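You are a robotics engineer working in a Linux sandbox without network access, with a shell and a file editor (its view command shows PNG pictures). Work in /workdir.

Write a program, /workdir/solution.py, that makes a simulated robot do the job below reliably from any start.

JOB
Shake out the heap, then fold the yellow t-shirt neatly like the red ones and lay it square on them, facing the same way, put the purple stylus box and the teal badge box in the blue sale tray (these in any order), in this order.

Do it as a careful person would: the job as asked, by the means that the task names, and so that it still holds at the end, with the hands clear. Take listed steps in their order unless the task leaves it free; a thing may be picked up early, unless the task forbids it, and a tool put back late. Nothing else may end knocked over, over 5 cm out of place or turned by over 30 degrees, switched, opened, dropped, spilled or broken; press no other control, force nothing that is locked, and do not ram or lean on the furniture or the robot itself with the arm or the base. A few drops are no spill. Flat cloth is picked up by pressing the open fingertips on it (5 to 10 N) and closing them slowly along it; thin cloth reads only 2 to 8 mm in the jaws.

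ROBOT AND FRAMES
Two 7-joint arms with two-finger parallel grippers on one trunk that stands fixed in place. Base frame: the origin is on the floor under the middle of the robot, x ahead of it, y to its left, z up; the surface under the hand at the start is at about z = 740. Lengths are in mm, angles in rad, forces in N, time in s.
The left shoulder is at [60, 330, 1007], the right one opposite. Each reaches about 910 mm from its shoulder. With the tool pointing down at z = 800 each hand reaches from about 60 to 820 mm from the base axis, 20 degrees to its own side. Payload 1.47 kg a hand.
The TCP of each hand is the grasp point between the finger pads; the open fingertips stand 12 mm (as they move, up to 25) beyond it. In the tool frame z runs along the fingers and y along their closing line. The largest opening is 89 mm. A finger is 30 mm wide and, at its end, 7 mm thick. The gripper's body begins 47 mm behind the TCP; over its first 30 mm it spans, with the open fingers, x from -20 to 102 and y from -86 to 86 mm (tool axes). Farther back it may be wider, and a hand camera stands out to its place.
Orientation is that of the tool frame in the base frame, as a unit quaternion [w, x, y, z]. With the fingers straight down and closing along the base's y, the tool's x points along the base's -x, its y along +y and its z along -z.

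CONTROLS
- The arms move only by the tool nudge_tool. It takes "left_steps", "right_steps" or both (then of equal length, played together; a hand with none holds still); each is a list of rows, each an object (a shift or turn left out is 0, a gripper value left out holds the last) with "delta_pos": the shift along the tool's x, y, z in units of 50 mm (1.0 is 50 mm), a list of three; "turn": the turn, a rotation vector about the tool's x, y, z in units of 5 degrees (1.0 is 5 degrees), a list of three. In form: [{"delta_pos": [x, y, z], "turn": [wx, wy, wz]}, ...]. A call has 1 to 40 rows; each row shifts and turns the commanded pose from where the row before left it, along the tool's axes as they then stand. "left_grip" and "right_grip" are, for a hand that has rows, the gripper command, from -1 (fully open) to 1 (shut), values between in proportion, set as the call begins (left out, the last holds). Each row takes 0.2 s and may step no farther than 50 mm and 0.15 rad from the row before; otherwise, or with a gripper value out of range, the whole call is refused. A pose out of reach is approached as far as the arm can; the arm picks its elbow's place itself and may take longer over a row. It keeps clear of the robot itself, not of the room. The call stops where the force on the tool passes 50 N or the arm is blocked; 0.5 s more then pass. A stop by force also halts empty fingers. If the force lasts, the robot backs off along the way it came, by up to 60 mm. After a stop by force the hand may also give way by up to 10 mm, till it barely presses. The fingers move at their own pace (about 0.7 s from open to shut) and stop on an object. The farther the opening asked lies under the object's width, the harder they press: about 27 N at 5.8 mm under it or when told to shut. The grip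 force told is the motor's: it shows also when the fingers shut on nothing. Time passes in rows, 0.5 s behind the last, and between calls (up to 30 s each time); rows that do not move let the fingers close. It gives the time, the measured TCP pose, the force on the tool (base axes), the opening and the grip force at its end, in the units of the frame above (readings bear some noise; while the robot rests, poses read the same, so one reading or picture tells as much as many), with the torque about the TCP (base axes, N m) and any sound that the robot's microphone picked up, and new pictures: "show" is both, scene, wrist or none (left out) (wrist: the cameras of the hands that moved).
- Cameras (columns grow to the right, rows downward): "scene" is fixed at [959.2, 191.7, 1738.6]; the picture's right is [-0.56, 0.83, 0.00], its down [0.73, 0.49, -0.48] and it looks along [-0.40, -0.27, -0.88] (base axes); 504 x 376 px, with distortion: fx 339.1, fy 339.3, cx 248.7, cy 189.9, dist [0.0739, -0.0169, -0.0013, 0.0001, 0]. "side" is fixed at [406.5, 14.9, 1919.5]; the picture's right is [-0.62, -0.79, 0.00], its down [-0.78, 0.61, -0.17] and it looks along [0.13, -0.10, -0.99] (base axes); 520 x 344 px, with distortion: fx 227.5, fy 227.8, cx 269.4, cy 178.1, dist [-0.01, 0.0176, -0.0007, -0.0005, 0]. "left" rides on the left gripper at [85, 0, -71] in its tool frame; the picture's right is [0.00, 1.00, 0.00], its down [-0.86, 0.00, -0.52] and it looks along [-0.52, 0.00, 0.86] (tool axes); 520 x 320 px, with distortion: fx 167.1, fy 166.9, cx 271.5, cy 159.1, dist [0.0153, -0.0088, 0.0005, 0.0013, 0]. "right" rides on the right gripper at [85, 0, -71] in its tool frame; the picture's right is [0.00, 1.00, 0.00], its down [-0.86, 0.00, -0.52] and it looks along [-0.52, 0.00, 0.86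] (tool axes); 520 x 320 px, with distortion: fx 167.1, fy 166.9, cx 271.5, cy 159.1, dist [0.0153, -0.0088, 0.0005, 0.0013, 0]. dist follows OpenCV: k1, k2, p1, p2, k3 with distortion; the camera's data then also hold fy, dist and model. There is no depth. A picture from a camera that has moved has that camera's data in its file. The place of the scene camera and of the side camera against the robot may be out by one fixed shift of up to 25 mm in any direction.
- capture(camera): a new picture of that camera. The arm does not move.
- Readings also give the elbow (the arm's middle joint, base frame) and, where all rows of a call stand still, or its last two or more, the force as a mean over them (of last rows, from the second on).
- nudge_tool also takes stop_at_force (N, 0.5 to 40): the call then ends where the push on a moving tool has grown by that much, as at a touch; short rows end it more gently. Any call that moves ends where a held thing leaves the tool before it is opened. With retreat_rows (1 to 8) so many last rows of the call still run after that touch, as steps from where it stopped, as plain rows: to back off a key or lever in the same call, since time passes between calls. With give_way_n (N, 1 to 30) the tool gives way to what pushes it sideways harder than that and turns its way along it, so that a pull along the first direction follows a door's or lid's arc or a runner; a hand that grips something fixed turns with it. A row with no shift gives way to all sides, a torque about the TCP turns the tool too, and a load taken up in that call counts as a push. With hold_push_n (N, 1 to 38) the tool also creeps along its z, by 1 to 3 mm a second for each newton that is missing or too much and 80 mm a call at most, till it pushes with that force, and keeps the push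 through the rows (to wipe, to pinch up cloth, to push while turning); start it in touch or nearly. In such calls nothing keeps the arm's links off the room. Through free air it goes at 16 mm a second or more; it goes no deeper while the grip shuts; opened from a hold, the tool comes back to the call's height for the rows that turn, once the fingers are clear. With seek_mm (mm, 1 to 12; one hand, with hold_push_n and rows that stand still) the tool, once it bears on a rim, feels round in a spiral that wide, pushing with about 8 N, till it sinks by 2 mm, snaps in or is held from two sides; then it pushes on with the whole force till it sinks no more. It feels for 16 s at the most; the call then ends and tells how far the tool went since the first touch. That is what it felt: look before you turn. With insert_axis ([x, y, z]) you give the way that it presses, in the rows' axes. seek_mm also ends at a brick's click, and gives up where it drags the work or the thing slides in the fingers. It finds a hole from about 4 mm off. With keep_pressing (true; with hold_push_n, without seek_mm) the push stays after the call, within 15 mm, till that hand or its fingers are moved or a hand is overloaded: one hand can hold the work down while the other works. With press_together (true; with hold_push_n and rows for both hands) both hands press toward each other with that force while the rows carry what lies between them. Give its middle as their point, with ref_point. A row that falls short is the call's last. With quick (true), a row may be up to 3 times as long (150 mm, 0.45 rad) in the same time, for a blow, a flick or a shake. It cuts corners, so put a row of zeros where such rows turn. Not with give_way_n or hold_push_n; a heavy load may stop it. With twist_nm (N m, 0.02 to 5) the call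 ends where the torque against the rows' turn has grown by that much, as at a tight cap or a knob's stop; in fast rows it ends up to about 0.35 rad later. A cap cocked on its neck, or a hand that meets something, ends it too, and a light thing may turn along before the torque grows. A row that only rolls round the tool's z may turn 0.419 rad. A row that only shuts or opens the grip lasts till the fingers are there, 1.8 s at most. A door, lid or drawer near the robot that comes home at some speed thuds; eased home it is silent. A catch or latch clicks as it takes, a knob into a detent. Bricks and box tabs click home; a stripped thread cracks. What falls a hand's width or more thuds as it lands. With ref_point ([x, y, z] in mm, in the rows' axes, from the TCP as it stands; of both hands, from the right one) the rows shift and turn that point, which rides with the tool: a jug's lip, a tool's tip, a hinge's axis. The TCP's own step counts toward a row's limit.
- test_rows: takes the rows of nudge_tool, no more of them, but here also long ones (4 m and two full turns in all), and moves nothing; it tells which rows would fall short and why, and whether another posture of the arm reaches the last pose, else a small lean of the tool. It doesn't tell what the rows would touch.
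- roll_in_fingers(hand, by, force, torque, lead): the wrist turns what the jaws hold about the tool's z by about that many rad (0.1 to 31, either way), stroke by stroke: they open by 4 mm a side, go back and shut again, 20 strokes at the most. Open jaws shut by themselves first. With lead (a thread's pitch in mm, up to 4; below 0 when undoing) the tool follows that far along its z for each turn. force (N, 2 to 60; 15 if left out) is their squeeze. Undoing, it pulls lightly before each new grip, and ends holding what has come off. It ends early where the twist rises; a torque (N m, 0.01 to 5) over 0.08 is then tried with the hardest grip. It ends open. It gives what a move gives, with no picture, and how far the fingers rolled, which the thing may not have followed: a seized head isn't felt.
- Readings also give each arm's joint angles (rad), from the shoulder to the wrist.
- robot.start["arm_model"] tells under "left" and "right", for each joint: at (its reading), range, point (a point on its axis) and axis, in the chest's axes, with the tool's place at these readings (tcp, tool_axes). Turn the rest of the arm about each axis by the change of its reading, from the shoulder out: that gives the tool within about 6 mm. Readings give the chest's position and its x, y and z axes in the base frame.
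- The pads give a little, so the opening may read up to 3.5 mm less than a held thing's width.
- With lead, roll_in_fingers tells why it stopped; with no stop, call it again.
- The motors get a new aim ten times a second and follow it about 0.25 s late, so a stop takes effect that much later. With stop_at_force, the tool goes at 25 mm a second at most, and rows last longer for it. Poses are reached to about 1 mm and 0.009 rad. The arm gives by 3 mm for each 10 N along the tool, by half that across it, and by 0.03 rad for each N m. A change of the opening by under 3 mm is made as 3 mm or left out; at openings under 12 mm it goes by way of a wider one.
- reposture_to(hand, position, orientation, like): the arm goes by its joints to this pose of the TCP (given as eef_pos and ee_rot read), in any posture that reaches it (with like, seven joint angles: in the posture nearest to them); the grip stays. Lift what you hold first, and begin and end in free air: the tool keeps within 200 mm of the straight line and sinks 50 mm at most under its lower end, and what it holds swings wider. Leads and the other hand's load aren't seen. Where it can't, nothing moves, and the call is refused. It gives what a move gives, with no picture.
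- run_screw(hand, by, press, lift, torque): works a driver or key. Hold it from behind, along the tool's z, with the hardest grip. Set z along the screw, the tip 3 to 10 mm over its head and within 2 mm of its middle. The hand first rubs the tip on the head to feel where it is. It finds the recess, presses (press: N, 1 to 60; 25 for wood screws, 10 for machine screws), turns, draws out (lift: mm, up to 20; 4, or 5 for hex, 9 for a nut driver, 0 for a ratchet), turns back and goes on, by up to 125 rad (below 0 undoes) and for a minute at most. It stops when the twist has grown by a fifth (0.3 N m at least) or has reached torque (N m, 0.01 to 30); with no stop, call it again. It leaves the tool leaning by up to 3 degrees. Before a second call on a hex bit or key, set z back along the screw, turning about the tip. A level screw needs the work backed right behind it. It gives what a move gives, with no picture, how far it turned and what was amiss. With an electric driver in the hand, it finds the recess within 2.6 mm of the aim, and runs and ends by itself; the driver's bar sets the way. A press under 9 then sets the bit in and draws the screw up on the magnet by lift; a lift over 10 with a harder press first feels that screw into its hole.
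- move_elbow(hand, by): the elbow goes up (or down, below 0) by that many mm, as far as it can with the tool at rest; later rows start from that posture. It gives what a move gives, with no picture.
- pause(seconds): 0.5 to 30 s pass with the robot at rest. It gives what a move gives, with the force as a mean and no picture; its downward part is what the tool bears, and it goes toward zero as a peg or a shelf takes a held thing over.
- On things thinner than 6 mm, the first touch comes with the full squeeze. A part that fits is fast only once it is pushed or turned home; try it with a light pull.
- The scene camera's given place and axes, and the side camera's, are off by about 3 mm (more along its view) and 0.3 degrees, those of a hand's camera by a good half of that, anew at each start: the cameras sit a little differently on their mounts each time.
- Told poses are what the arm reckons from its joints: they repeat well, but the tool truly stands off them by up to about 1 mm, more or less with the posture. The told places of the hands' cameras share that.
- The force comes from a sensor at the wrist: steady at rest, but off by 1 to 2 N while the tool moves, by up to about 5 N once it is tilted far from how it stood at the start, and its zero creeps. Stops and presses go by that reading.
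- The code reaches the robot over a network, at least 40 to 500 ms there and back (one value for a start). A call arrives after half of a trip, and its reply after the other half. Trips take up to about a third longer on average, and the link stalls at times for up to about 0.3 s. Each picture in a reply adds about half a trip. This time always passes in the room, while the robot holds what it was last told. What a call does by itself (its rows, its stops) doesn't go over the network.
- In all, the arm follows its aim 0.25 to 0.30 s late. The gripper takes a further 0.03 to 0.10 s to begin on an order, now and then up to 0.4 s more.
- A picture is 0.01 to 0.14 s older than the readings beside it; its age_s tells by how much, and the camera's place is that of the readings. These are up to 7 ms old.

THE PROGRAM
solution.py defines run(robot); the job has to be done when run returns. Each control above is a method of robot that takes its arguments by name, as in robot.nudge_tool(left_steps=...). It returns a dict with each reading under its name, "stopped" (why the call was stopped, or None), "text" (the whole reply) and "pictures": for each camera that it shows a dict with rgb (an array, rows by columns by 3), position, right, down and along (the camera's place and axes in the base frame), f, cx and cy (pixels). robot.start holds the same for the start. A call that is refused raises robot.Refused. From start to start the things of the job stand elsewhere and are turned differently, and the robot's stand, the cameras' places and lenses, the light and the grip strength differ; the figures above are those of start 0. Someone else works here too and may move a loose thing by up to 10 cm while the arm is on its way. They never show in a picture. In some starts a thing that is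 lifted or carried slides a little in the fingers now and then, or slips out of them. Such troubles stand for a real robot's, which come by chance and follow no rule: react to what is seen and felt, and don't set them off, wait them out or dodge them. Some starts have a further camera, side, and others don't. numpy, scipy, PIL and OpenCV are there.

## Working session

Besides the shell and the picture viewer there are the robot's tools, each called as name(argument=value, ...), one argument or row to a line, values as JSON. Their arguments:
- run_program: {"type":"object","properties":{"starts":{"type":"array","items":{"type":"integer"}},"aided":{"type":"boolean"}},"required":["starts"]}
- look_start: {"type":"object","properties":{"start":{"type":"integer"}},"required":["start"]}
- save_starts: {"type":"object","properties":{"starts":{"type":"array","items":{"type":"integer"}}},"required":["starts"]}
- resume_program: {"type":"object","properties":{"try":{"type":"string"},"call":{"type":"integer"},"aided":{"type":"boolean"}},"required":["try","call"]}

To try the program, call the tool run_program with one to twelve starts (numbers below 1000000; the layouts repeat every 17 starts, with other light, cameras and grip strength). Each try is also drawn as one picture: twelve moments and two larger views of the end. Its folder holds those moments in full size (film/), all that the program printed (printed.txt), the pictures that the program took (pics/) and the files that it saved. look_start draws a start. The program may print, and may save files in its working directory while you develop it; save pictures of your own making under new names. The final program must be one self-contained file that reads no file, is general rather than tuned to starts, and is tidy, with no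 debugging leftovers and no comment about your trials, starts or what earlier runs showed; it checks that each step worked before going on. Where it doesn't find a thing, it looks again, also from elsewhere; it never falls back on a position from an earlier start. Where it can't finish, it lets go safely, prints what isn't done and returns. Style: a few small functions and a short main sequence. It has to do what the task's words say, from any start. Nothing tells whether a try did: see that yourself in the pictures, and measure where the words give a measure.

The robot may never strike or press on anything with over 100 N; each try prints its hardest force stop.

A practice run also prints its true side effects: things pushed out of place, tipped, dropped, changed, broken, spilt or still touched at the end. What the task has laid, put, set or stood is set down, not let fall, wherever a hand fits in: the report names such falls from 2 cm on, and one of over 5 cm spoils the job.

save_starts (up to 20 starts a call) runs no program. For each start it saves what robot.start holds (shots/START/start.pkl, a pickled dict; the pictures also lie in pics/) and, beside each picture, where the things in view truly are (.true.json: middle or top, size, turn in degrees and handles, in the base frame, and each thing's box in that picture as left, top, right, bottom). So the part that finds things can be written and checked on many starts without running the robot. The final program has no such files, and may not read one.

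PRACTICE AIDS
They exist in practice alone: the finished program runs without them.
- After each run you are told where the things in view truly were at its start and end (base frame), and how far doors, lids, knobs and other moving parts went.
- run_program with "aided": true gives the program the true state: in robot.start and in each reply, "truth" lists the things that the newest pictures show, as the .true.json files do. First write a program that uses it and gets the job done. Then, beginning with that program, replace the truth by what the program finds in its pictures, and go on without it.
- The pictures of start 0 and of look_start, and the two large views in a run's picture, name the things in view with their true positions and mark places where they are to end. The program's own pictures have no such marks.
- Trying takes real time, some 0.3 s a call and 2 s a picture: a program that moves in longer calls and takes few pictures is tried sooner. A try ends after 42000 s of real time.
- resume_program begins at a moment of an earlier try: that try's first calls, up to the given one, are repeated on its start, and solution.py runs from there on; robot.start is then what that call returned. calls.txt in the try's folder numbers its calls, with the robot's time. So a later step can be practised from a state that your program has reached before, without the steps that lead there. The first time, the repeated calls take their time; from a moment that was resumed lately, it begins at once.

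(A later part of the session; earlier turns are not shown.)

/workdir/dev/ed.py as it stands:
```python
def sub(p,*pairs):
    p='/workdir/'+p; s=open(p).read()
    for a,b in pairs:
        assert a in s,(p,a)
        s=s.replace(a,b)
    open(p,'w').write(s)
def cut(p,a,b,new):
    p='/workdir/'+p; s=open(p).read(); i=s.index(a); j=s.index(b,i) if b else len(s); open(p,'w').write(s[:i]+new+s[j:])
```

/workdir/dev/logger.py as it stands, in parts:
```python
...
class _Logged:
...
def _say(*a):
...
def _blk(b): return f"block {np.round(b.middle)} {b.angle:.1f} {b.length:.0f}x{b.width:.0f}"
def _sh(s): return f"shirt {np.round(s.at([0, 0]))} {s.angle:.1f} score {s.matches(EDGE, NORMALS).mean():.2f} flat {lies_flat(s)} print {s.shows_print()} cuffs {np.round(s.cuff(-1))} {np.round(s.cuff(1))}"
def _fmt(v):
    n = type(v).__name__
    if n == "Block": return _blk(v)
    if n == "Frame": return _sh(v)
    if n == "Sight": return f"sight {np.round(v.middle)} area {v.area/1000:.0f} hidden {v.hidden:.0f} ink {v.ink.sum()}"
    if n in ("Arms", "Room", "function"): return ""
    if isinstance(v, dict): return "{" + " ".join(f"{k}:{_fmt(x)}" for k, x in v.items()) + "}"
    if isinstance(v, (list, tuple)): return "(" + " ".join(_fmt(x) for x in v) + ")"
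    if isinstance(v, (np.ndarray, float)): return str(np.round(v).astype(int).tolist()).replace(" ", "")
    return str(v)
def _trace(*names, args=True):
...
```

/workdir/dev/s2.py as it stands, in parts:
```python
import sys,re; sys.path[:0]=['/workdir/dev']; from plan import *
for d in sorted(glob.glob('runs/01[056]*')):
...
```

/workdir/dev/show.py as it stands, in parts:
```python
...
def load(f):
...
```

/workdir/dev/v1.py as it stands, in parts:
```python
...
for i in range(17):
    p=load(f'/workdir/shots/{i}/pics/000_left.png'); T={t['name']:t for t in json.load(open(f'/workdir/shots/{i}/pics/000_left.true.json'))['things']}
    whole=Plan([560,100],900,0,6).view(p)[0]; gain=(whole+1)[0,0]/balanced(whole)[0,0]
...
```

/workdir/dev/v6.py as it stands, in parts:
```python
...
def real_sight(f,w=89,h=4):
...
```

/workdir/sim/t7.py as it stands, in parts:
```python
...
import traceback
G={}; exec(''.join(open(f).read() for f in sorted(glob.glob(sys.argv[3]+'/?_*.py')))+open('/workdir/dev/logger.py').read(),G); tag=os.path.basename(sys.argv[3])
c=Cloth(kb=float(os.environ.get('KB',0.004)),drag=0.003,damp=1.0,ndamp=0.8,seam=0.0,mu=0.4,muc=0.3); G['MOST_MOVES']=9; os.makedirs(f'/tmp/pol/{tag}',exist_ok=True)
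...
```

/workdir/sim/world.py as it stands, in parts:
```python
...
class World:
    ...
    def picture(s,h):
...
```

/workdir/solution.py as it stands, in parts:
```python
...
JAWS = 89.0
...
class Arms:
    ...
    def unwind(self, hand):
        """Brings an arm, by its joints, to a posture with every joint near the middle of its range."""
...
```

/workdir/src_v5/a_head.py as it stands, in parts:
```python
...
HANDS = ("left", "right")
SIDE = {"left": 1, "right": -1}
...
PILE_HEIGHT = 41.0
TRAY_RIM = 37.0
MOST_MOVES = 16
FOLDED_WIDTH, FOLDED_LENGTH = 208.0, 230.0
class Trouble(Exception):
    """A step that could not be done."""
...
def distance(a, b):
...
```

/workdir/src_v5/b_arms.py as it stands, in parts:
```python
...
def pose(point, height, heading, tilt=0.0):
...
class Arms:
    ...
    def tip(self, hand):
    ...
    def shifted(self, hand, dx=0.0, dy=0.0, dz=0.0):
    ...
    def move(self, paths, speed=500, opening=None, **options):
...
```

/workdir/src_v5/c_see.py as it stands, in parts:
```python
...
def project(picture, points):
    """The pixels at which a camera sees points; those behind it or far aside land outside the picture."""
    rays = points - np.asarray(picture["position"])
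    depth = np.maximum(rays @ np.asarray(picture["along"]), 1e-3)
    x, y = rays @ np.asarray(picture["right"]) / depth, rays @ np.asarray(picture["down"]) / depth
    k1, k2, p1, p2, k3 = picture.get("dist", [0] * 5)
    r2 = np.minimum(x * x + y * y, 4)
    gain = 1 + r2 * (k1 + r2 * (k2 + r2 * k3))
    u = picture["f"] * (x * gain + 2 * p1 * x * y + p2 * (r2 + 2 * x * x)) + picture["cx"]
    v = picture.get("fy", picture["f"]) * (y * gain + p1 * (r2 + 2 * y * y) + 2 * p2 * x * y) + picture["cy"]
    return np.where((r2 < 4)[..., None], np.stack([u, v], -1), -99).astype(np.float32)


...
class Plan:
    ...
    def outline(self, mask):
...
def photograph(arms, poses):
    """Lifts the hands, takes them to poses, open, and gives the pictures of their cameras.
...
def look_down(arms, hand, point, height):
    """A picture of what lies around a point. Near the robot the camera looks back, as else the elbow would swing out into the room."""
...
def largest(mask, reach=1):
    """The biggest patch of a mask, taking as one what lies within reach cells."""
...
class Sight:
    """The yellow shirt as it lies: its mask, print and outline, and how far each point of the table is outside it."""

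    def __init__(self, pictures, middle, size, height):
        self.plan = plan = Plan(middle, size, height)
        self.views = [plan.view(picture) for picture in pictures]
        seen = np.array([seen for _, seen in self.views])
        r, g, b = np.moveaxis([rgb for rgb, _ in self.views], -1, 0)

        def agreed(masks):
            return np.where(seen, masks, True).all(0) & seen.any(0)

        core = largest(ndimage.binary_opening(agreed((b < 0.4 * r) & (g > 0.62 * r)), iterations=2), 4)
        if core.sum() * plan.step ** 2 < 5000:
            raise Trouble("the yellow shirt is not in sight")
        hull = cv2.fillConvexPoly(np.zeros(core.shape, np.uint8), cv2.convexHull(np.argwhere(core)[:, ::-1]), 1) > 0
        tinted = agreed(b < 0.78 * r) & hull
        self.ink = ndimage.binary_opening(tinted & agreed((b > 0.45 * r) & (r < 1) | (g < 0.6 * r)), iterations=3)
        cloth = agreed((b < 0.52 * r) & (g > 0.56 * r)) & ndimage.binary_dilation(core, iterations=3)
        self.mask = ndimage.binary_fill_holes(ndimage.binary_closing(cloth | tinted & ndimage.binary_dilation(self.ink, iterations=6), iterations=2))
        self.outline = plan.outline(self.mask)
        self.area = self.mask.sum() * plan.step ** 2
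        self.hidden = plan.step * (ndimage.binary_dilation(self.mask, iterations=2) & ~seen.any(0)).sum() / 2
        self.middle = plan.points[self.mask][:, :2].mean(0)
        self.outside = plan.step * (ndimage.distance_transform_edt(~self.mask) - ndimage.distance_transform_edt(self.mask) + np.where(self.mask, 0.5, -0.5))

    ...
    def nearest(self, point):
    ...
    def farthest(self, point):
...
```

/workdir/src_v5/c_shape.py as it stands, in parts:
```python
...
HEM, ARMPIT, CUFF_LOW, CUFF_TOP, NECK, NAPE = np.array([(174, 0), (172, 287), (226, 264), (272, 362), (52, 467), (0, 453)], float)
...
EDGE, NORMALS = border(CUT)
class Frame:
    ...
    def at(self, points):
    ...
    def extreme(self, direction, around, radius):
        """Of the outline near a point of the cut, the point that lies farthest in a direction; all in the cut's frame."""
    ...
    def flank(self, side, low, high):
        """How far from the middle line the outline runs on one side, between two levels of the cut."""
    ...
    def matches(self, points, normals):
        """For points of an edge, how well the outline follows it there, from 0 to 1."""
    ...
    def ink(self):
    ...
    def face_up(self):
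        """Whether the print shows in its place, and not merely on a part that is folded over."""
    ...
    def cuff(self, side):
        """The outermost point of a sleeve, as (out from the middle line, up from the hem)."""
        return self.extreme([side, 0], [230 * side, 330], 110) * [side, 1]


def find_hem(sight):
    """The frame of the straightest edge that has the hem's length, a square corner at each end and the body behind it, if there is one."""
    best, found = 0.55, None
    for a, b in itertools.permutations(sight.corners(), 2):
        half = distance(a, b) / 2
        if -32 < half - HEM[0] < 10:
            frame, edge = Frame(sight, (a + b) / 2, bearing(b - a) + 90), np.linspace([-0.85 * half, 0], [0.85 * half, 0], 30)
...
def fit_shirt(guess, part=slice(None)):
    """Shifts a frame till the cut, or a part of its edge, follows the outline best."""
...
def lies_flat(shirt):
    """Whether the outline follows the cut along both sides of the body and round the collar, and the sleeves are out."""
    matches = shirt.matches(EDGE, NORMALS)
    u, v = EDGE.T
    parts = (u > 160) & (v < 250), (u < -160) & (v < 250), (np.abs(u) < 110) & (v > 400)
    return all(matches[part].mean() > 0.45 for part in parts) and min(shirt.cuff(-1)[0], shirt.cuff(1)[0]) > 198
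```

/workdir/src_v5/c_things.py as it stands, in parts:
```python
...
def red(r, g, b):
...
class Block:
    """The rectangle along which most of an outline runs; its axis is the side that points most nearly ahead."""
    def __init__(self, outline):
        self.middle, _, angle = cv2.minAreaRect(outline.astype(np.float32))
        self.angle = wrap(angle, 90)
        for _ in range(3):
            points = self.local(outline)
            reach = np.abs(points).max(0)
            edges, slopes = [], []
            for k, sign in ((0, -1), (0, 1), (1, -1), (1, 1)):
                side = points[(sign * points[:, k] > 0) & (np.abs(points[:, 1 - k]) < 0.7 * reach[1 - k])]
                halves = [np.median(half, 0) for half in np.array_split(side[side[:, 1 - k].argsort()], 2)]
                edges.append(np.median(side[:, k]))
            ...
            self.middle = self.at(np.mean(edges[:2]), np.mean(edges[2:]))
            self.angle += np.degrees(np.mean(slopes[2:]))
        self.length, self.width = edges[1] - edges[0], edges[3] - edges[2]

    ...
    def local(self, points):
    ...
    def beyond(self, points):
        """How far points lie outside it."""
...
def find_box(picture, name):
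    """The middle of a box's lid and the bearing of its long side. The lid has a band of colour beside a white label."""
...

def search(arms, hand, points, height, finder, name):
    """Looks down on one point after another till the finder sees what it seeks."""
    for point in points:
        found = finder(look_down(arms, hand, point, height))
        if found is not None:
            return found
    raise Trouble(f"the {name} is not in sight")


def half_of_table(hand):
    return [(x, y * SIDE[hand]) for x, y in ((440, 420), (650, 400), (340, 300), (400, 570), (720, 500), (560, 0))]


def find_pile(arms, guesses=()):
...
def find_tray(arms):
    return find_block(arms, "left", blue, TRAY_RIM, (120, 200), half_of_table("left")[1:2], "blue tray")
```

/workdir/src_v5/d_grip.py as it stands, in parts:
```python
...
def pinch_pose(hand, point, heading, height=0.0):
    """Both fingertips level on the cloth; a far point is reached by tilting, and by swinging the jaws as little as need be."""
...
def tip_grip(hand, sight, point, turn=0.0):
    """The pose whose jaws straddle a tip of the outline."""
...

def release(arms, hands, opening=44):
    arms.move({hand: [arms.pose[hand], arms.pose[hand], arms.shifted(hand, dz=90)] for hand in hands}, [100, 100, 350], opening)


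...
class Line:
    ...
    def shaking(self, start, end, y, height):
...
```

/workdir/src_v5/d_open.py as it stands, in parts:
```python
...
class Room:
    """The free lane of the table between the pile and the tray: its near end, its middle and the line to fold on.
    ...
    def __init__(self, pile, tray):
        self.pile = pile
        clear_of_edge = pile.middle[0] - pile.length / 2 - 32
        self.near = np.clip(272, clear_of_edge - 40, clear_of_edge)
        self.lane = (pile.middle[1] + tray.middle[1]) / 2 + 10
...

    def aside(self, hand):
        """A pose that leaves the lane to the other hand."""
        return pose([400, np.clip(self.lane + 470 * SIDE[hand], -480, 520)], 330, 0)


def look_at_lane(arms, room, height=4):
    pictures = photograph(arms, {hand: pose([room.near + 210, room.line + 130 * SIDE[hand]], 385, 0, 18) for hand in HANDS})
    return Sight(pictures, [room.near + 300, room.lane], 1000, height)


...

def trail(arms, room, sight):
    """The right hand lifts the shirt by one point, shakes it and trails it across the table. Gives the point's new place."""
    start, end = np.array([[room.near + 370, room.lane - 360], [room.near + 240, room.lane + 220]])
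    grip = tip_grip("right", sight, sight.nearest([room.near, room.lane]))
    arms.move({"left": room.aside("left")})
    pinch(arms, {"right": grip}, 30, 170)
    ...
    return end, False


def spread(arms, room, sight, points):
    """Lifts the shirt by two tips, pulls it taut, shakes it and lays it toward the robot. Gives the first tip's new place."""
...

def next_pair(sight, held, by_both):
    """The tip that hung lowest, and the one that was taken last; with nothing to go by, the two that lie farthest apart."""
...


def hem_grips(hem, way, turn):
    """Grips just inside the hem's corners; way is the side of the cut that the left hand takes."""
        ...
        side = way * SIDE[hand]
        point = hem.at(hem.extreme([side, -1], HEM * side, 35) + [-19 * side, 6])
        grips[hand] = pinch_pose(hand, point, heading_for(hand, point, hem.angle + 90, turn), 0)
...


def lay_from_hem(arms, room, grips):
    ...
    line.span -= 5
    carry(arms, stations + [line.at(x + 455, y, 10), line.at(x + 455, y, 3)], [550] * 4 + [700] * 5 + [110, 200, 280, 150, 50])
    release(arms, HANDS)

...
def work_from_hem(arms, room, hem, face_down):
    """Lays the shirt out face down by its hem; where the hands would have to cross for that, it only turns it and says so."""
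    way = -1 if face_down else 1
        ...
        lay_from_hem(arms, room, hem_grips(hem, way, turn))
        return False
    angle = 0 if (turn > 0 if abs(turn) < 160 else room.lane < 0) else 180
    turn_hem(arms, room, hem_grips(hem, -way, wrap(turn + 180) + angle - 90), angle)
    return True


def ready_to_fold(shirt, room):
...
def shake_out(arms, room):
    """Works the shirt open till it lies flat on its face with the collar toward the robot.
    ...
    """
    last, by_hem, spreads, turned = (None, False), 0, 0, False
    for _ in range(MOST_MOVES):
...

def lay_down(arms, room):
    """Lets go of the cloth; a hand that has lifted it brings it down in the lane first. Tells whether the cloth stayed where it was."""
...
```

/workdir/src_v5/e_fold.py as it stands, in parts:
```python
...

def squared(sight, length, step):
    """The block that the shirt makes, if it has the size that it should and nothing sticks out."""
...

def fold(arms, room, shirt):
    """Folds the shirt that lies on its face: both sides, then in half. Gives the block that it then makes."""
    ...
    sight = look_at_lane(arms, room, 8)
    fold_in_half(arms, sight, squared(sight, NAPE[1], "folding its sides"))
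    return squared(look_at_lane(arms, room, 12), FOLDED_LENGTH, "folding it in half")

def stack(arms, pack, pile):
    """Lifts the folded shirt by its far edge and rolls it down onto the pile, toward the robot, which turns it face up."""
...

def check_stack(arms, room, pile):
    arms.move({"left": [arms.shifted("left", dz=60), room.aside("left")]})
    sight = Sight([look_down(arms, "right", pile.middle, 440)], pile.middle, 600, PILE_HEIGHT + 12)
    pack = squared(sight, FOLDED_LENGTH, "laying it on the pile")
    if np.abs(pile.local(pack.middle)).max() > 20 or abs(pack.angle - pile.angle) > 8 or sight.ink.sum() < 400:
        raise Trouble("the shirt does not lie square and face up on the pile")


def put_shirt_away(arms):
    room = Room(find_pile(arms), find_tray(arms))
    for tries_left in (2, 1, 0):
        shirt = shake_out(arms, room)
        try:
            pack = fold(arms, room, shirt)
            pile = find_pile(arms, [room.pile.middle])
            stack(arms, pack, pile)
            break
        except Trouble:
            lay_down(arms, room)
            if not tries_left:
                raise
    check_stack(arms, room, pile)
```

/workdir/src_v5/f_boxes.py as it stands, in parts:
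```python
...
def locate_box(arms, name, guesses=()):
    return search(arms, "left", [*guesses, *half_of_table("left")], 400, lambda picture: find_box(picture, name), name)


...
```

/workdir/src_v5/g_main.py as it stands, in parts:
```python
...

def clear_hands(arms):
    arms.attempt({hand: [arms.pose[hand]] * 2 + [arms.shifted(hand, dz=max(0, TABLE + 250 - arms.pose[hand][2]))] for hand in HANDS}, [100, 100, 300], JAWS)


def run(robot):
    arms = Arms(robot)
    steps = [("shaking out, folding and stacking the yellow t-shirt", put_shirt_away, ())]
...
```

```bash
cd /workdir && export OMP_NUM_THREADS=1 OPENBLAS_NUM_THREADS=1; PYTHONPATH=dev python3 - <<'E'
from ed import *
sub('src/c_see.py',
 ("agreed((b < 0.4 * r) & (g > 0.62 * r)), iterations=2), 4)","agreed((b < 0.44 * r) & (g > 0.62 * r)), iterations=2), 4)"),
 ("cloth = agreed((b < 0.52 * r) & (g > 0.56 * r)) & ndimage.binary_dilation(core, iterations=3)",
  "cloth = agreed((b < 0.52 * r) & (g > 0.56 * r)) & ndimage.binary_dilation(hull, iterations=3)"),
 ("""        self.mask = ndimage.binary_fill_holes(ndimage.binary_closing(cloth | tinted & ndimage.binary_dilation(self.ink, iterations=6), iterations=2))
""","""        printed = tinted & ndimage.binary_dilation(self.ink, iterations=6)
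        self.mask = largest(ndimage.binary_fill_holes(ndimage.binary_closing(cloth | printed, iterations=2)), 4)
"""),
 ("""        self.area = self.mask.sum() * plan.step ** 2
        self.hidden = plan.step * (ndimage.binary_dilation(self.mask, iterations=2) & ~seen.any(0)).sum() / 2
""","""        self.hidden = plan.points[ndimage.binary_dilation(self.mask, iterations=2) & ~seen.any(0)][:, :2]
"""),
 ("its mask, print and outline, and how far each point of the table is outside it.","its mask, print and outline, where it runs out of view, and how far each point of the table is outside it."),
)
sub('src/c_things.py',("self.angle += np.degrees(np.mean(slopes[2:]))","self.angle += np.clip(np.degrees(np.mean(slopes[2:])), -4, 4)"))
E
cat > dev/s3.py <<'E'
import sys,re; sys.path[:0]=['/workdir/dev']; from v6 import *
for f in sorted(glob.glob('runs/0[01]*/pics/*_left.png')):
    if f[5:8] in('002','003','004','005','014','015') or not os.path.exists(f.replace('left','right')) or f.endswith('000_left.png'): continue
    if load(f)['position'][2]<1150 or abs(load(f)['position'][1]-load(f.replace('left','right'))['position'][1])>300: continue
    try: s=real_sight(f)
    except Trouble: continue
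    h=find_hem(s); t=f'{f[5:-9]} area {s.mask.sum()*4/1000:.0f} hid {len(s.hidden)}'
    if h:
        sh=fit_shirt(h); m=sh.matches(EDGE,NORMALS); u,v=EDGE.T
        o=sh.local(s.outline); ou,ov=o.T; hemv=np.median(ov[(abs(ou)<120)&(ov<100)]); neck=ov[abs(ou)<80].max()
        t+=f' score {m.mean():.2f} flat {lies_flat(sh)} hemw {h.flank(1,15,50)+h.flank(-1,15,50):.0f} {h.flank(1,50,120)+h.flank(-1,50,120):.0f} len {neck-hemv:.0f} cuffs {sh.cuff(-1)[0]:.0f} {sh.cuff(1)[0]:.0f} ang {sh.angle:.0f}'
    elif s.mask.sum()*4<100000:
        b=Block(s.outline); t+=f' block {b.angle:.1f} {b.length:.0f}x{b.width:.0f} out {b.beyond(s.outline).max():.0f}'
    print(t,flush=True)
E
python3 dev/s3.py 2>&1 | grep -vE 'area [0-9]+ hid [0-9]+$' | awk '{ if ($0 ~ /block/) { split($8,a,"x"); if ($10<40) print } else print }'
```

```text
006_start1/pics/043 area 123 hid 0 score 0.33 flat False hemw 336 322 len 402 cuffs 127 239 ang 168
006_start1/pics/055 area 164 hid 0 score 0.63 flat True hemw 331 337 len 468 cuffs 255 199 ang 182
006_start1/pics/062 area 90 hid 0 score 0.25 flat False hemw 334 313 len 376 cuffs 118 138 ang 212
007_start1/pics/055 area 123 hid 0 score 0.33 flat False hemw 338 322 len 403 cuffs 127 238 ang 168
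007_start1/pics/069 area 139 hid 0 score 0.39 flat False hemw 328 332 len 406 cuffs 202 210 ang -0
007_start1/pics/084 area 83 hid 0 block -3.9 406x204 out 14
007_start1/pics/086 area 83 hid 0 block -3.9 408x203 out 14
007_start1/pics/092 area 43 hid 0 block 0.8 203x215 out 6
009_start1/pics/046 area 123 hid 0 score 0.34 flat False hemw 338 324 len 404 cuffs 126 240 ang 167
009_start1/pics/053 area 161 hid 0 score 0.60 flat True hemw 342 344 len 458 cuffs 235 221 ang 179
009_start1/pics/060 area 162 hid 0 score 0.59 flat True hemw 342 343 len 453 cuffs 254 250 ang 181
009_start1/pics/074 area 91 hid 0 block 12.3 462x194 out 13
009_start1/pics/080 area 46 hid 0 block 5.3 224x202 out 20
010_start10/pics/029 area 112 hid 0 score 0.39 flat False hemw 341 347 len 307 cuffs 200 270 ang 189
010_start10/pics/037 area 92 hid 0 score 0.31 flat False hemw 335 336 len 273 cuffs 214 221 ang -88
010_start10/pics/045 area 169 hid 0 score 0.65 flat True hemw 340 346 len 471 cuffs 264 204 ang 181
010_start10/pics/052 area 89 hid 0 score 0.33 flat False hemw 340 343 len 256 cuffs 199 187 ang 89
010_start10/pics/059 area 172 hid 0 score 0.68 flat True hemw 346 348 len 477 cuffs 266 218 ang 181
010_start10/pics/065 area 164 hid 0 score 0.62 flat False hemw 346 348 len 455 cuffs 269 231 ang 182
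010_start10/pics/078 area 95 hid 0 block -1.0 463x205 out 12
010_start10/pics/084 area 49 hid 0 block 1.9 237x204 out 12
010_start4/pics/009 area 6 hid 84 block 2.7 134x43 out 23
010_start4/pics/077 area 108 hid 0 score 0.31 flat False hemw 309 312 len 333 cuffs 174 260 ang 191
011_start10/pics/060 area 172 hid 0 score 0.68 flat True hemw 346 348 len 477 cuffs 266 218 ang 181
011_start10/pics/068 area 173 hid 0 score 0.66 flat True hemw 350 352 len 478 cuffs 266 219 ang 181
011_start10/pics/080 area 99 hid 0 block -1.6 471x211 out 9
011_start10/pics/087 area 51 hid 0 block 1.2 240x212 out 16
012_start19/pics/028 area 107 hid 0 score 0.41 flat False hemw 342 343 len 301 cuffs 193 275 ang 186
012_start19/pics/036 area 167 hid 0 score 0.63 flat True hemw 347 352 len 470 cuffs 219 215 ang 180
012_start19/pics/050 area 99 hid 0 block 0.7 467x212 out 9
013_start19/pics/037 area 167 hid 0 score 0.63 flat True hemw 347 352 len 470 cuffs 219 215 ang 180
013_start19/pics/045 area 167 hid 0 score 0.63 flat True hemw 348 350 len 470 cuffs 220 214 ang 180
013_start19/pics/059 area 96 hid 0 block 0.0 466x210 out 10
016_start17/pics/006 area 15 hid 62 block -0.9 157x97 out 10
016_start17/pics/027 area 108 hid 0 score 0.38 flat False hemw 341 347 len 309 cuffs 197 274 ang 185
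016_start17/pics/034 area 163 hid 0 score 0.63 flat True hemw 350 346 len 470 cuffs 215 208 ang 181
016_start17/pics/048 area 96 hid 0 block 2.9 467x204 out 18
016_start17/pics/055 area 50 hid 0 block 5.3 235x210 out 12
016_start22/pics/018 area 53 hid 0 score 0.17 flat False hemw 391 356 len 167 cuffs 196 151 ang 7
016_start22/pics/025 area 80 hid 0 block 1.7 396x205 out 22
016_start22/pics/035 area 114 hid 0 score 0.39 flat False hemw 345 347 len 314 cuffs 253 209 ang 175
016_start22/pics/043 area 164 hid 0 score 0.59 flat True hemw 348 348 len 464 cuffs 229 225 ang 181
016_start22/pics/050 area 83 hid 0 score 0.25 flat False hemw 324 340 len 249 cuffs 227 166 ang 88
016_start22/pics/058 area 165 hid 0 score 0.61 flat True hemw 341 340 len 469 cuffs 209 234 ang 174
016_start22/pics/072 area 86 hid 0 block 0.0 461x190 out 13
016_start22/pics/078 area 49 hid 0 block -4.8 229x209 out 24
016_start23/pics/006 area 17 hid 88 block 12.0 144x122 out 12
016_start23/pics/049 area 124 hid 0 score 0.45 flat False hemw 336 342 len 346 cuffs 236 263 ang 177
016_start23/pics/057 area 166 hid 0 score 0.60 flat True hemw 340 340 len 488 cuffs 230 204 ang 181
016_start23/pics/064 area 82 hid 0 score 0.26 flat False hemw 318 323 len 259 cuffs 162 218 ang -89
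016_start23/pics/071 area 152 hid 0 score 0.50 flat True hemw 337 337 len 450 cuffs 213 213 ang 181
016_start23/pics/084 area 94 hid 0 block 0.0 466x206 out 10
016_start23/pics/090 area 49 hid 0 block 5.0 234x208 out 11
016_start28/pics/007 area 9 hid 59 block 8.2 136x64 out 23
016_start28/pics/030 area 107 hid 0 score 0.42 flat False hemw 338 343 len 306 cuffs 191 269 ang 191
016_start28/pics/037 area 163 hid 0 score 0.64 flat True hemw 344 348 len 462 cuffs 214 213 ang 180
016_start28/pics/052 area 96 hid 0 block 1.1 463x210 out 13
016_start28/pics/059 area 47 hid 0 block 5.1 226x207 out 16
016_start30/pics/006 area 24 hid 198 block -7.9 129x178 out 25
016_start30/pics/057 area 133 hid 0 score 0.46 flat False hemw 344 350 len 362 cuffs 275 237 ang 181
016_start33/pics/027 area 93 hid 0 score 0.21 flat False hemw 290 304 len 284 cuffs 199 234 ang 184
016_start33/pics/034 area 156 hid 0 score 0.51 flat False hemw 308 321 len 465 cuffs 210 198 ang 182
016_start33/pics/042 area 155 hid 0 score 0.50 flat True hemw 324 340 len 451 cuffs 213 201 ang 180
016_start33/pics/056 area 91 hid 0 block 2.6 447x204 out 16
016_start33/pics/063 area 50 hid 0 block 2.6 221x229 out 11
```

```bash
cd /workdir && export OMP_NUM_THREADS=1 OPENBLAS_NUM_THREADS=1; cat > dev/s4.py <<'E'
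import sys,re; sys.path[:0]=['/workdir/dev']; from v6 import *
for f in '006_start1:055 009_start1:053 009_start1:060 010_start10:045 010_start10:059 012_start19:036 016_start17:034 016_start22:043 016_start22:058 016_start23:057 016_start23:071 016_start28:037 016_start33:034 016_start33:042'.split():
    s=real_sight('runs/'+f.replace(':','/pics/')+'_left.png'); h=find_hem(s); sh=fit_shirt(h)
    c=[h.extreme([q,-1],HEM*q,35) for q in(1,-1)]
    print(f,[round(x.flank(1,a,b)+x.flank(-1,a,b)) for x in(h,sh) for a,b in((10,30),(15,40))],np.round(c).tolist(),round(c[0][0]-c[1][0]))
E
python3 dev/s4.py
```

```text
006_start1:055 [335, 331, 340, 336] [[167.0, 0.0], [-167.0, -0.0]] 334
009_start1:053 [336, 340, 338, 341] [[165.0, -0.0], [-165.0, 0.0]] 330
009_start1:060 [335, 340, 335, 339] [[165.0, 0.0], [-165.0, -0.0]] 330
010_start10:045 [338, 340, 340, 340] [[165.0, 0.0], [-165.0, -0.0]] 330
010_start10:059 [344, 346, 344, 346] [[167.0, -0.0], [-167.0, 0.0]] 334
012_start19:036 [343, 346, 341, 346] [[167.0, 2.0], [-165.0, -0.0]] 332
016_start17:034 [348, 350, 346, 348] [[171.0, 2.0], [-169.0, 0.0]] 340
016_start22:043 [345, 346, 344, 344] [[170.0, -0.0], [-172.0, 2.0]] 342
016_start22:058 [342, 341, 342, 342] [[166.0, 0.0], [-166.0, -0.0]] 332
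016_start23:057 [338, 340, 338, 338] [[166.0, -0.0], [-166.0, 0.0]] 332
016_start23:071 [337, 337, 338, 338] [[170.0, -0.0], [-170.0, 0.0]] 340
016_start28:037 [342, 342, 341, 342] [[168.0, 4.0], [-164.0, 0.0]] 332
016_start33:034 [303, 306, 300, 303] [[144.0, 0.0], [-148.0, 4.0]] 292
016_start33:042 [318, 322, 313, 319] [[150.0, -0.0], [-154.0, 4.0]] 304
```

```bash
cd /workdir && export OMP_NUM_THREADS=1 OPENBLAS_NUM_THREADS=1; PYTHONPATH=dev python3 - <<'E'
from ed import *
sub('src/a_head.py',("MOST_MOVES = 16","MOST_MOVES = 24"))
sub('src/c_shape.py',
("""        return self.extreme([side, 0], [230 * side, 330], 110) * [side, 1]
""","""        return self.extreme([side, 0], [230 * side, 330], 110) * [side, 1]

    def hem_corner(self, side):
        return self.extreme([side, -1], HEM * side, 35)

    def hem_is_out(self):
        \"\"\"Whether the hem has its full length, so that no corner is tucked under.\"\"\"
        return distance(self.hem_corner(-1), self.hem_corner(1)) > 320
"""),
("round the collar, and the sleeves are out.","round the collar, and hem and sleeves are out."),
("for part in parts) and min(","for part in parts) and shirt.hem_is_out() and min("))
sub('src/c_things.py',
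('''def search(arms, hand, points, height, finder, name):
    """Looks down on one point after another till the finder sees what it seeks."""
    for point in points:
        found = finder(look_down(arms, hand, point, height))
        if found is not None:
            return found
    raise Trouble(f"the {name} is not in sight")


''',''),
('half_of_table("left")[1:2]','[(650, 400)]'),
("((440, 420), (650, 400), (340, 300)","((440, 420), (680, 330), (340, 300)"))
sub('src/f_boxes.py',
('''    return search(arms, "left", [*guesses, *half_of_table("left")], 400, lambda picture: find_box(picture, name), name)
''','''    """Looks down on one point after another till the box shows."""
    for point in [*guesses, *half_of_table("left")]:
        found = find_box(look_down(arms, "left", point, 400), name)
        if found is not None:
            return found
    raise Trouble(f"the {name} is not in sight")
'''))
sub('src/d_grip.py',
('''def release(arms, hands, opening=44):
    arms.move({hand: [arms.pose[hand], arms.pose[hand], arms.shifted(hand, dz=90)] for hand in hands}, [100, 100, 350], opening)
''','''def release(arms, hands, ahead=0):
    """Opens the fingers and lifts them, drawing them out ahead so that no edge stays hooked on them."""
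    arms.move({hand: [arms.pose[hand]] * 2 + [arms.shifted(hand, ahead, dz=12), arms.shifted(hand, ahead, dz=90)] for hand in hands}, [100, 100, 150, 350], 44)
'''))
sub('src/d_open.py',
("        self.pile = pile\n","        self.pile, self.tray = pile, tray\n"),
('''        return pose([400, np.clip(self.lane + 470 * SIDE[hand], -480, 520)], 330, 0)
''','''        return pose([400, np.clip(self.lane + 470 * SIDE[hand], -480, 520)], 330, 0)

    def clear(self, points):
        """Whether the fingers can come down at points without meeting the pile or the tray."""
        return np.minimum(self.pile.beyond(points), self.tray.beyond(points)) > 30
'''),
("point = hem.at(hem.extreme([side, -1], HEM * side, 35) + [-19 * side, 6])","point = hem.at(hem.hem_corner(side) + [-19 * side, 6])"),
("""[110, 200, 280, 150, 50])
    release(arms, HANDS)""","""[110, 200, 280, 150, 50])
    release(arms, HANDS, 26)"""),
('''    grip = tip_grip("right", sight, sight.nearest([room.near, room.lane]))
''','''    grip = loose_end(room, sight)
'''),
('''def trail(arms''','''def loose_end(room, sight):
    """The right hand's grip on the free tip that lies nearest to the lane, or on the shirt's middle if that lies on the pile."""
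    if room.pile.beyond(sight.middle) < -30:
        return pinch_pose("right", sight.middle, 0, PILE_HEIGHT + 8)
    return tip_grip("right", sight, sight.tip(500 * room.clear(sight.outline) - distance(sight.outline, [room.near, room.lane])))


def trail(arms'''),
('''    """Lays the shirt out face down by its hem; where the hands would have to cross for that, it only turns it and says so."""''',
 '''    """Lays the shirt out face down by its hem; where the hands would have to cross for that, it only turns it. Tells which it did."""'''),
("        return False\n    angle","        return \"laid\"\n    angle"),
("angle)\n    return True\n","angle)\n    return \"turned\"\n"),
)
cut('src/d_open.py','def look_at_lane','def loose_end','''def lane_pictures(arms, room):
    return photograph(arms, {hand: pose([room.near + 210, room.line + 130 * SIDE[hand]], 385, 0, 18) for hand in HANDS})


def look_at_lane(arms, room, height=4):
    return Sight(lane_pictures(arms, room), [room.near + 300, room.lane], 1000, height)


def find_shirt(arms, room):
    """A sight of the whole shirt. To the pictures of the lane it adds one after another from over the parts that they leave in doubt."""
    pictures = lane_pictures(arms, room)
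    places = [[room.near + x, room.lane + y] for x, y in ((490, -400), (500, -560), (560, -150), (560, 150), (250, -400), (250, 250), (100, 0))]
    for place in places:
        with contextlib.suppress(Trouble):
            sight = Sight(pictures, [room.near + 350, room.lane - 100], 1400, 4)
            if len(sight.hidden) < 30 and min(distance(picture["position"][:2], sight.middle) for picture in pictures) < 260:
                return sight
            place = (sight.middle + sight.hidden.mean(0)) / 2 if len(sight.hidden) else sight.middle
        arms.move({"left": room.aside("left")})
        pictures.append(look_down(arms, "right", place, 480))
    raise Trouble("the yellow shirt is not in sight")


''')
cut('src/d_open.py','def next_pair','def hem_grips','''def next_pair(sight, hem, held, by_both):
    """The two tips to spread the shirt by.

    These are the one that hung lowest and the one that was taken last; the shoulders, which lets a tucked hem hang out;
    or, with nothing to go by, the two that lie farthest apart.
    """
    if hem:
        return [sight.nearest(hem.at([175 * side, 408])) for side in (-1, 1)]
    kept = sight.farthest(sight.middle) if held is None else sight.nearest(1.4 * held - 0.4 * sight.middle)
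    return [sight.tip(sight.outline[:, 0]) if by_both else sight.farthest(kept), kept]


''')
cut('src/d_open.py','    last, by_hem, spreads, turned','def lay_down','''    last, moves, failures = (None, False), [], 0
    for _ in range(MOST_MOVES):
        sight = find_shirt(arms, room)
        hem = find_hem(sight)
        if hem and ready_to_fold(fit_shirt(hem), room):
            return fit_shirt(hem)
        pair = next_pair(sight, hem, *last)
        patience = 3 if hem and hem.hem_is_out() else 1
        in_lane = failures < 2 and abs(sight.middle[1] - room.lane) < 260
        try:
            if in_lane and hem and moves[-patience:] != ["laid"] * patience:
                moves.append(work_from_hem(arms, room, hem, moves[-1:] == ["turned"] or not hem.face_up()))
                last = None, False
            elif in_lane and distance(*pair) > 200 and room.clear(pair).all() and moves.count("spread") < 7:
                last = spread(arms, room, sight, pair)
                moves.append("spread")
            else:
                last, moves = trail(arms, room, sight), []
            failures = 0
        except Trouble:
            failures += 1
            last = last if lay_down(arms, room) else (None, False)
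    raise Trouble("the shirt could not be spread out flat")


''')
cut('src/e_fold.py','def squared','def fold(','''def squared(sight, length, leeway, step):
    """The block that the shirt makes, if it has the size that it should and nothing sticks out by more than the leeway."""
    block = Block(sight.outline)
    if abs(block.width - FOLDED_WIDTH) > 24 or abs(block.length - length) > 24 or block.beyond(sight.outline).max() > leeway:
        raise Trouble(f"the shirt is not square after {step}")
    return block


''')
sub('src/e_fold.py',('NAPE[1], "folding','NAPE[1] + 8, 26, "folding'),('FOLDED_LENGTH, "folding','FOLDED_LENGTH, 30, "folding'))
cut('src/e_fold.py','def check_stack',None,'''def check_stack(arms, room, pile):
    """Looks whether the shirt is still square and face up, and covers the pile."""
    arms.move({"left": [arms.shifted("left", dz=60), room.aside("left")]})
    sight = Sight([look_down(arms, "right", pile.middle, 440)], pile.middle, 600, PILE_HEIGHT + 22)
    pack = squared(sight, FOLDED_LENGTH, 16, "laying it on the pile")
    rgb, seen = sight.views[0]
    bare = ndimage.binary_opening(red(*np.moveaxis(rgb, -1, 0)) & seen & ~sight.mask & (pile.beyond(sight.plan.points[..., :2]) < 60), iterations=5)
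    if np.abs(pile.local(pack.middle)).max() > 20 or abs(pack.angle - pile.angle) > 8 or sight.ink.sum() < 400 or bare.any():
        raise Trouble("the shirt does not lie square and face up on the pile")


def put_shirt_away(arms):
    """Shakes out, folds and stacks the shirt; if that does not come out neat, it starts again from the shaking."""
    for tries_left in (2, 1, 0):
        room = Room(find_pile(arms), find_tray(arms))
        shirt = shake_out(arms, room)
        try:
            pack = fold(arms, room, shirt)
            pile = find_pile(arms, [room.pile.middle])
            stack(arms, pack, pile)
            return check_stack(arms, room, pile)
        except Trouble:
            lay_down(arms, room)
            if not tries_left:
                raise
''')
E
grep -n "half_of_table\|search(" src/*.py
```

```text
src/c_things.py:55:    for point in [*guesses, *half_of_table(hand)]:
src/c_things.py:97:def half_of_table(hand):
src/f_boxes.py:6:    for point in [*guesses, *half_of_table("left")]:
```

```bash
cd /workdir && export OMP_NUM_THREADS=1 OPENBLAS_NUM_THREADS=1; PYTHONPATH=dev python3 - <<'E'
from ed import *
cut('src/e_fold.py','def check_stack',None,'''def check_stack(arms, room):
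    """Looks whether the shirt is still square and face up, and covers the pile."""
    arms.move({"left": [arms.shifted("left", dz=60), room.aside("left")]})
    pile = room.pile
    sight = Sight([look_down(arms, "right", pile.middle, 440)], pile.middle, 600, PILE_HEIGHT + 22)
    pack = squared(sight, FOLDED_LENGTH, 16, "laying it on the pile")
    rgb, seen = sight.views[0]
    bare = red(*np.moveaxis(rgb, -1, 0)) & seen & ~sight.mask & (pile.beyond(sight.plan.points[..., :2]) < 60)
    askew = np.abs(pile.local(pack.middle)).max() > 20 or abs(pack.angle - pile.angle) > 8 or ndimage.binary_erosion(bare, iterations=5).any()
    if askew or sight.ink.sum() < 400:
        raise Trouble("the shirt does not lie square and face up on the pile")


def put_shirt_away(arms):
    """Shakes out, folds and stacks the shirt; if that does not come out neat, it starts again from the shaking."""
    room = Room(find_pile(arms), find_tray(arms))
    for tries_left in (2, 1, 0):
        shirt = shake_out(arms, room)
        try:
            pack = fold(arms, room, shirt)
            room = Room(find_pile(arms, [room.pile.middle]), room.tray)
            stack(arms, pack, room.pile)
            return check_stack(arms, room)
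        except Trouble:
            lay_down(arms, room)
            if not tries_left:
                raise
''')
sub('src/d_open.py',('look_down(arms, "right", place, 480)','look_down(arms, "right", [place[0], max(place[1], -520)], 480)'))
sub('dev/logger.py',('area {v.area/1000:.0f} hidden {v.hidden:.0f}','area {v.mask.sum()*4/1000:.0f} hidden {len(v.hidden)} views {len(v.views)}'),
 ("cuffs {np.round(s.cuff(-1))}","hem {distance(s.hem_corner(1), s.hem_corner(-1)):.0f} cuffs {np.round(s.cuff(-1))}"))
open('/workdir/dev/x7.py','w').write('''

MOST_MOVES = 14
_trace("trail", "spread", "lay_from_hem", "turn_hem", "lay_down", "fold_side", "fold_in_half", "stack", "check_stack", "pick_box", "place_box", "put_aside", "pinch")
_trace("find_shirt", "find_hem", "find_pile", "find_tray", "locate_box", "shake_out", "fit_shirt", args=False)
_squared = squared
def squared(sight, length, leeway, step):
    block = Block(sight.outline); _say("squared", step, _blk(block), "out", round(block.beyond(sight.outline).max()))
    return _squared(sight, length, leeway, step)
_lay_down = lay_down
_again = [0]
def lay_down(arms, room):
    _say("TROUBLE", repr(_sys.exc_info()[1]))
    if any(q.name in ("fold", "stack", "check_stack") for q in _tb.extract_tb(_sys.exc_info()[2])):
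        _again[0] += 1
        if _again[0] > 1: _lay_down(arms, room); raise SystemExit("back end")
    return _lay_down(arms, room)
_run = run
def run(robot):
    try: _run(_Logged(robot))
    except SystemExit as e: _say("EXIT", e)
    except Exception: _say(_tb.format_exc())
_check_stack = check_stack
def check_stack(arms, room):
    pile = room.pile
    try: _check_stack(arms, room)
    finally:
        try:
            photograph(arms, {"right": pose(pile.middle + [0, 250], 50, 90, -12)}); photograph(arms, {"right": pose(pile.middle + [235, 40], 50, 0, -5)}); arms.move({"right": arms.shifted("right", dz=200)})
        except Trouble as e: _say("side view", e)
''')
E
cat src/?_*.py dev/logger.py dev/x7.py > solution.py; time python3 dev/dry.py 13; grep -vE '^[0-9]+ |^      |pinch' /tmp/dry/log.txt | cut -c1-170 | head -70
```

```text
!! call 11 right short 11 [ 630. -237. 1317.] [ 0.2  0.6 -0.   0.2  0.   1.9  0.5]
Not done: shaking out, folding and stacking the yellow t-shirt (the yellow shirt is not in sight)
!! call 95 arms close -69
Not done: putting the purple stylus box in the tray (the purple stylus box is not in sight)
!! call 96 arms close -69
!! call 97 arms close -69
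!! call 103 arms close -69
Not done: putting the teal badge box in the tray (the teal badge box is not in sight)
!! call 104 arms close -69
255.08000000005677 107.61999999999573
<< find_pile block [ 456. -318.] -0.6 226x199
<< find_tray block [731. 468.] 0.0 144x156
<< find_shirt sight [ 798. -343.] area 58 hidden 0 views 3 ink 0
>> trail  
<< trail ([512,305] False)
<< find_shirt sight [567. 205.] area 49 hidden 0 views 2 ink 0
>> spread   ([708,125] [490,345])
<< spread ([352,-54] True)
<< find_shirt sight [424. 125.] area 82 hidden 0 views 2 ink 0
>> spread   ([596,187] [322,-71])
<< spread ([352,256] True)
<< find_shirt sight [448.  77.] area 117 hidden 0 views 2 ink 0
<< find_hem shirt [ 460. -105.] 94.1 score 0.13 flat False print False hem 335 cuffs [149. 320.] [128. 340.]
<< fit_shirt shirt [ 459. -118.] 96.9 score 0.20 flat False print False hem 335 cuffs [167. 325.] [109. 359.]
>> lay_from_hem   {left:[609,-88,740,4,0] right:[313,-112,740,4,0]}
<< find_shirt sight [550.  53.] area 150 hidden 0 views 2 ink 2104
<< find_hem shirt [332.  98.] -15.6 score 0.54 flat False print True hem 300 cuffs [190. 313.] [260. 363.]
<< fit_shirt shirt [330. 103.] -16.9 score 0.56 flat False print True hem 300 cuffs [187. 320.] [264. 360.]
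>> spread   ([644,-127] [768,159])
<< spread ([352,-73] True)
<< find_shirt sight [471.  54.] area 125 hidden 0 views 2 ink 0
<< find_hem shirt [643.  -9.] 161.9 score 0.29 flat False print False hem 328 cuffs [207. 288.] [181. 304.]
<< fit_shirt shirt [648. -10.] 162.9 score 0.32 flat False print False hem 328 cuffs [211. 289.] [177. 312.]
>> lay_from_hem   {left:[682,131,740,-108,0] right:[592,-145,740,72,0]}
<< find_shirt sight [536.  83.] area 152 hidden 0 views 2 ink 0
<< find_hem shirt [752.  74.] 177.9 score 0.44 flat False print False hem 334 cuffs [207. 344.] [220. 294.]
<< fit_shirt shirt [758.  75.] 177.6 score 0.51 flat True print False hem 334 cuffs [203. 351.] [223. 299.]
<< fit_shirt shirt [758.  75.] 177.6 score 0.51 flat True print False hem 334 cuffs [203. 351.] [223. 299.]
<< shake_out shirt [758.  75.] 177.6 score 0.51 flat True print False hem 334 cuffs [203. 351.] [223. 299.]
>> fold_side  shirt [758.  75.] 177.6 score 0.51 flat True print False hem 334 cuffs [203. 351.] [223. 299.] right 104
<< fit_shirt shirt [758.  60.] 177.0 score 0.36 flat False print False hem 251 cuffs [214. 291.] [100. 297.]
>> fold_side  shirt [758.  60.] 177.0 score 0.36 flat False print False hem 251 cuffs [214. 291.] [100. 297.] left 114
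squared folding its sides block [530.  90.] -1.2 447x205 out 23
>> fold_in_half  block [530.  90.] -1.2 447x205
squared folding it in half block [382.  91.] -2.6 232x208 out 25
<< find_pile block [ 454. -318.] -0.4 226x198
>> stack  block [382.  91.] -2.6 232x208 block [ 454. -318.] -0.4 226x198
>> check_stack  
!! check_stack Trouble('the yellow shirt is not in sight')
TROUBLE Trouble('the yellow shirt is not in sight')
>> lay_down  
<< lay_down True
!! find_shirt Trouble('the yellow shirt is not in sight')
!! shake_out Trouble('the yellow shirt is not in sight')
<< find_tray block [731. 468.] 0.0 144x156
!! locate_box Trouble('the purple stylus box is not in sight')
<< find_tray block [731. 468.] 0.0 144x156
!! locate_box Trouble('the teal badge box is not in sight')
real	3m13.531s
user	3m13.212s
sys	0m0.404s
```

```bash
cd /workdir && export OMP_NUM_THREADS=1 OPENBLAS_NUM_THREADS=1; PYTHONPATH=dev python3 - <<'E'
from ed import *
sub('src/g_main.py',('''def clear_hands(arms):
''','''def clear_hands(arms):
    """Opens and lifts both hands and takes each to its own side."""
'''),('''[100, 100, 300], JAWS)
''','''[100, 100, 300], JAWS)
    for hand in HANDS:
        with contextlib.suppress(arms.robot.Refused):
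            arms.unwind(hand)
'''))
open('/workdir/dev/x7.py','a').write('''_check_stack2 = check_stack
def check_stack(arms, room):
    _check_stack2(arms, room)
    if distance(room.pile.middle, [407, -526]) < 9 and not _again[0]: raise Trouble("forced")
''')
E
cat src/?_*.py dev/logger.py dev/x7.py > solution.py; python3 -c "import ast;ast.parse(open('solution.py').read())"; for k in $(seq 0 16); do python3 - $k <<'E'
import json,glob,sys
d=json.load(open(glob.glob(f'/workdir/shots/{sys.argv[1]}/pics/*scene*.true.json')[0])); d=d if isinstance(d,list) else d.get('things',d)
print(sys.argv[1],[(t['name'][:8],[int(v) for v in (t.get('centre') or t.get('top'))[:2]]) for t in d if 'board' not in t['name']])
E
done
```

```text
0 [('yellow t', [711, -528]), ('purple s', [556, 262]), ('sale tra', [676, 254]), ('teal bad', [413, 279]), ('folded r', [406, -524])]
1 [('yellow t', [751, -399]), ('purple s', [565, 405]), ('sale tra', [685, 405]), ('teal bad', [307, 415]), ('folded r', [395, -360]), ('folded r', [405, -367])]
2 [('yellow t', [781, -376]), ('purple s', [603, 420]), ('sale tra', [723, 420]), ('teal bad', [523, 474]), ('folded r', [462, -362]), ('folded r', [475, -367])]
3 [('yellow t', [673, -539]), ('purple s', [510, 259]), ('sale tra', [629, 272]), ('teal bad', [394, 303]), ('blue sal', [629, 272]), ('folded r', [357, -535]), ('folded r', [366, -548])]
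4 [('yellow t', [675, -559]), ('purple s', [518, 279]), ('sale tra', [638, 277]), ('teal bad', [379, 303]), ('blue sal', [638, 277]), ('folded r', [341, -504])]
5 [('yellow t', [710, -351]), ('purple s', [551, 422]), ('sale tra', [670, 434]), ('teal bad', [410, 482]), ('folded r', [393, -370]), ('folded r', [402, -379])]
6 [('yellow t', [790, -454]), ('purple s', [615, 355]), ('sale tra', [735, 355]), ('teal bad', [459, 395]), ('folded r', [442, -417]), ('green sh', [714, 614])]
7 [('yellow t', [777, -361]), ('purple s', [601, 428]), ('sale tra', [720, 419]), ('teal bad', [513, 463]), ('folded r', [461, -392])]
8 [('yellow t', [753, -395]), ('purple s', [600, 398]), ('sale tra', [719, 384]), ('teal bad', [460, 459]), ('folded r', [449, -447]), ('folded r', [458, -454])]
9 [('yellow t', [721, -350]), ('purple s', [565, 405]), ('sale tra', [685, 405]), ('teal bad', [304, 332]), ('blue sal', [685, 405]), ('folded r', [406, -388]), ('folded r', [417, -393])]
10 [('yellow t', [725, -372]), ('purple s', [565, 405]), ('sale tra', [685, 405]), ('teal bad', [307, 344]), ('folded r', [402, -364]), ('folded r', [411, -373]), ('blue sal', [685, 405])]
11 [('yellow t', [695, -541]), ('purple s', [513, 270]), ('sale tra', [633, 264]), ('teal bad', [443, 274]), ('folded r', [344, -543]), ('folded r', [353, -552])]
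12 [('yellow t', [729, -388]), ('purple s', [568, 374]), ('sale tra', [687, 364]), ('teal bad', [451, 381]), ('folded r', [407, -409]), ('folded r', [419, -415])]
13 [('yellow t', [783, -328]), ('purple s', [614, 472]), ('sale tra', [734, 469]), ('teal bad', [492, 491]), ('folded r', [455, -318]), ('folded r', [468, -322])]
14 [('yellow t', [775, -324]), ('purple s', [611, 453]), ('sale tra', [730, 466]), ('teal bad', [525, 542]), ('folded r', [452, -320]), ('folded r', [462, -325])]
15 [('yellow t', [751, -345]), ('purple s', [555, 480]), ('sale tra', [675, 480]), ('teal bad', [484, 519]), ('blue sal', [675, 480]), ('folded r', [412, -330]), ('folded r', [421, -341])]
16 [('yellow t', [750, -332]), ('purple s', [552, 472]), ('sale tra', [669, 448]), ('teal bad', [475, 581]), ('folded r', [402, -331]), ('folded r', [416, -331])]
```

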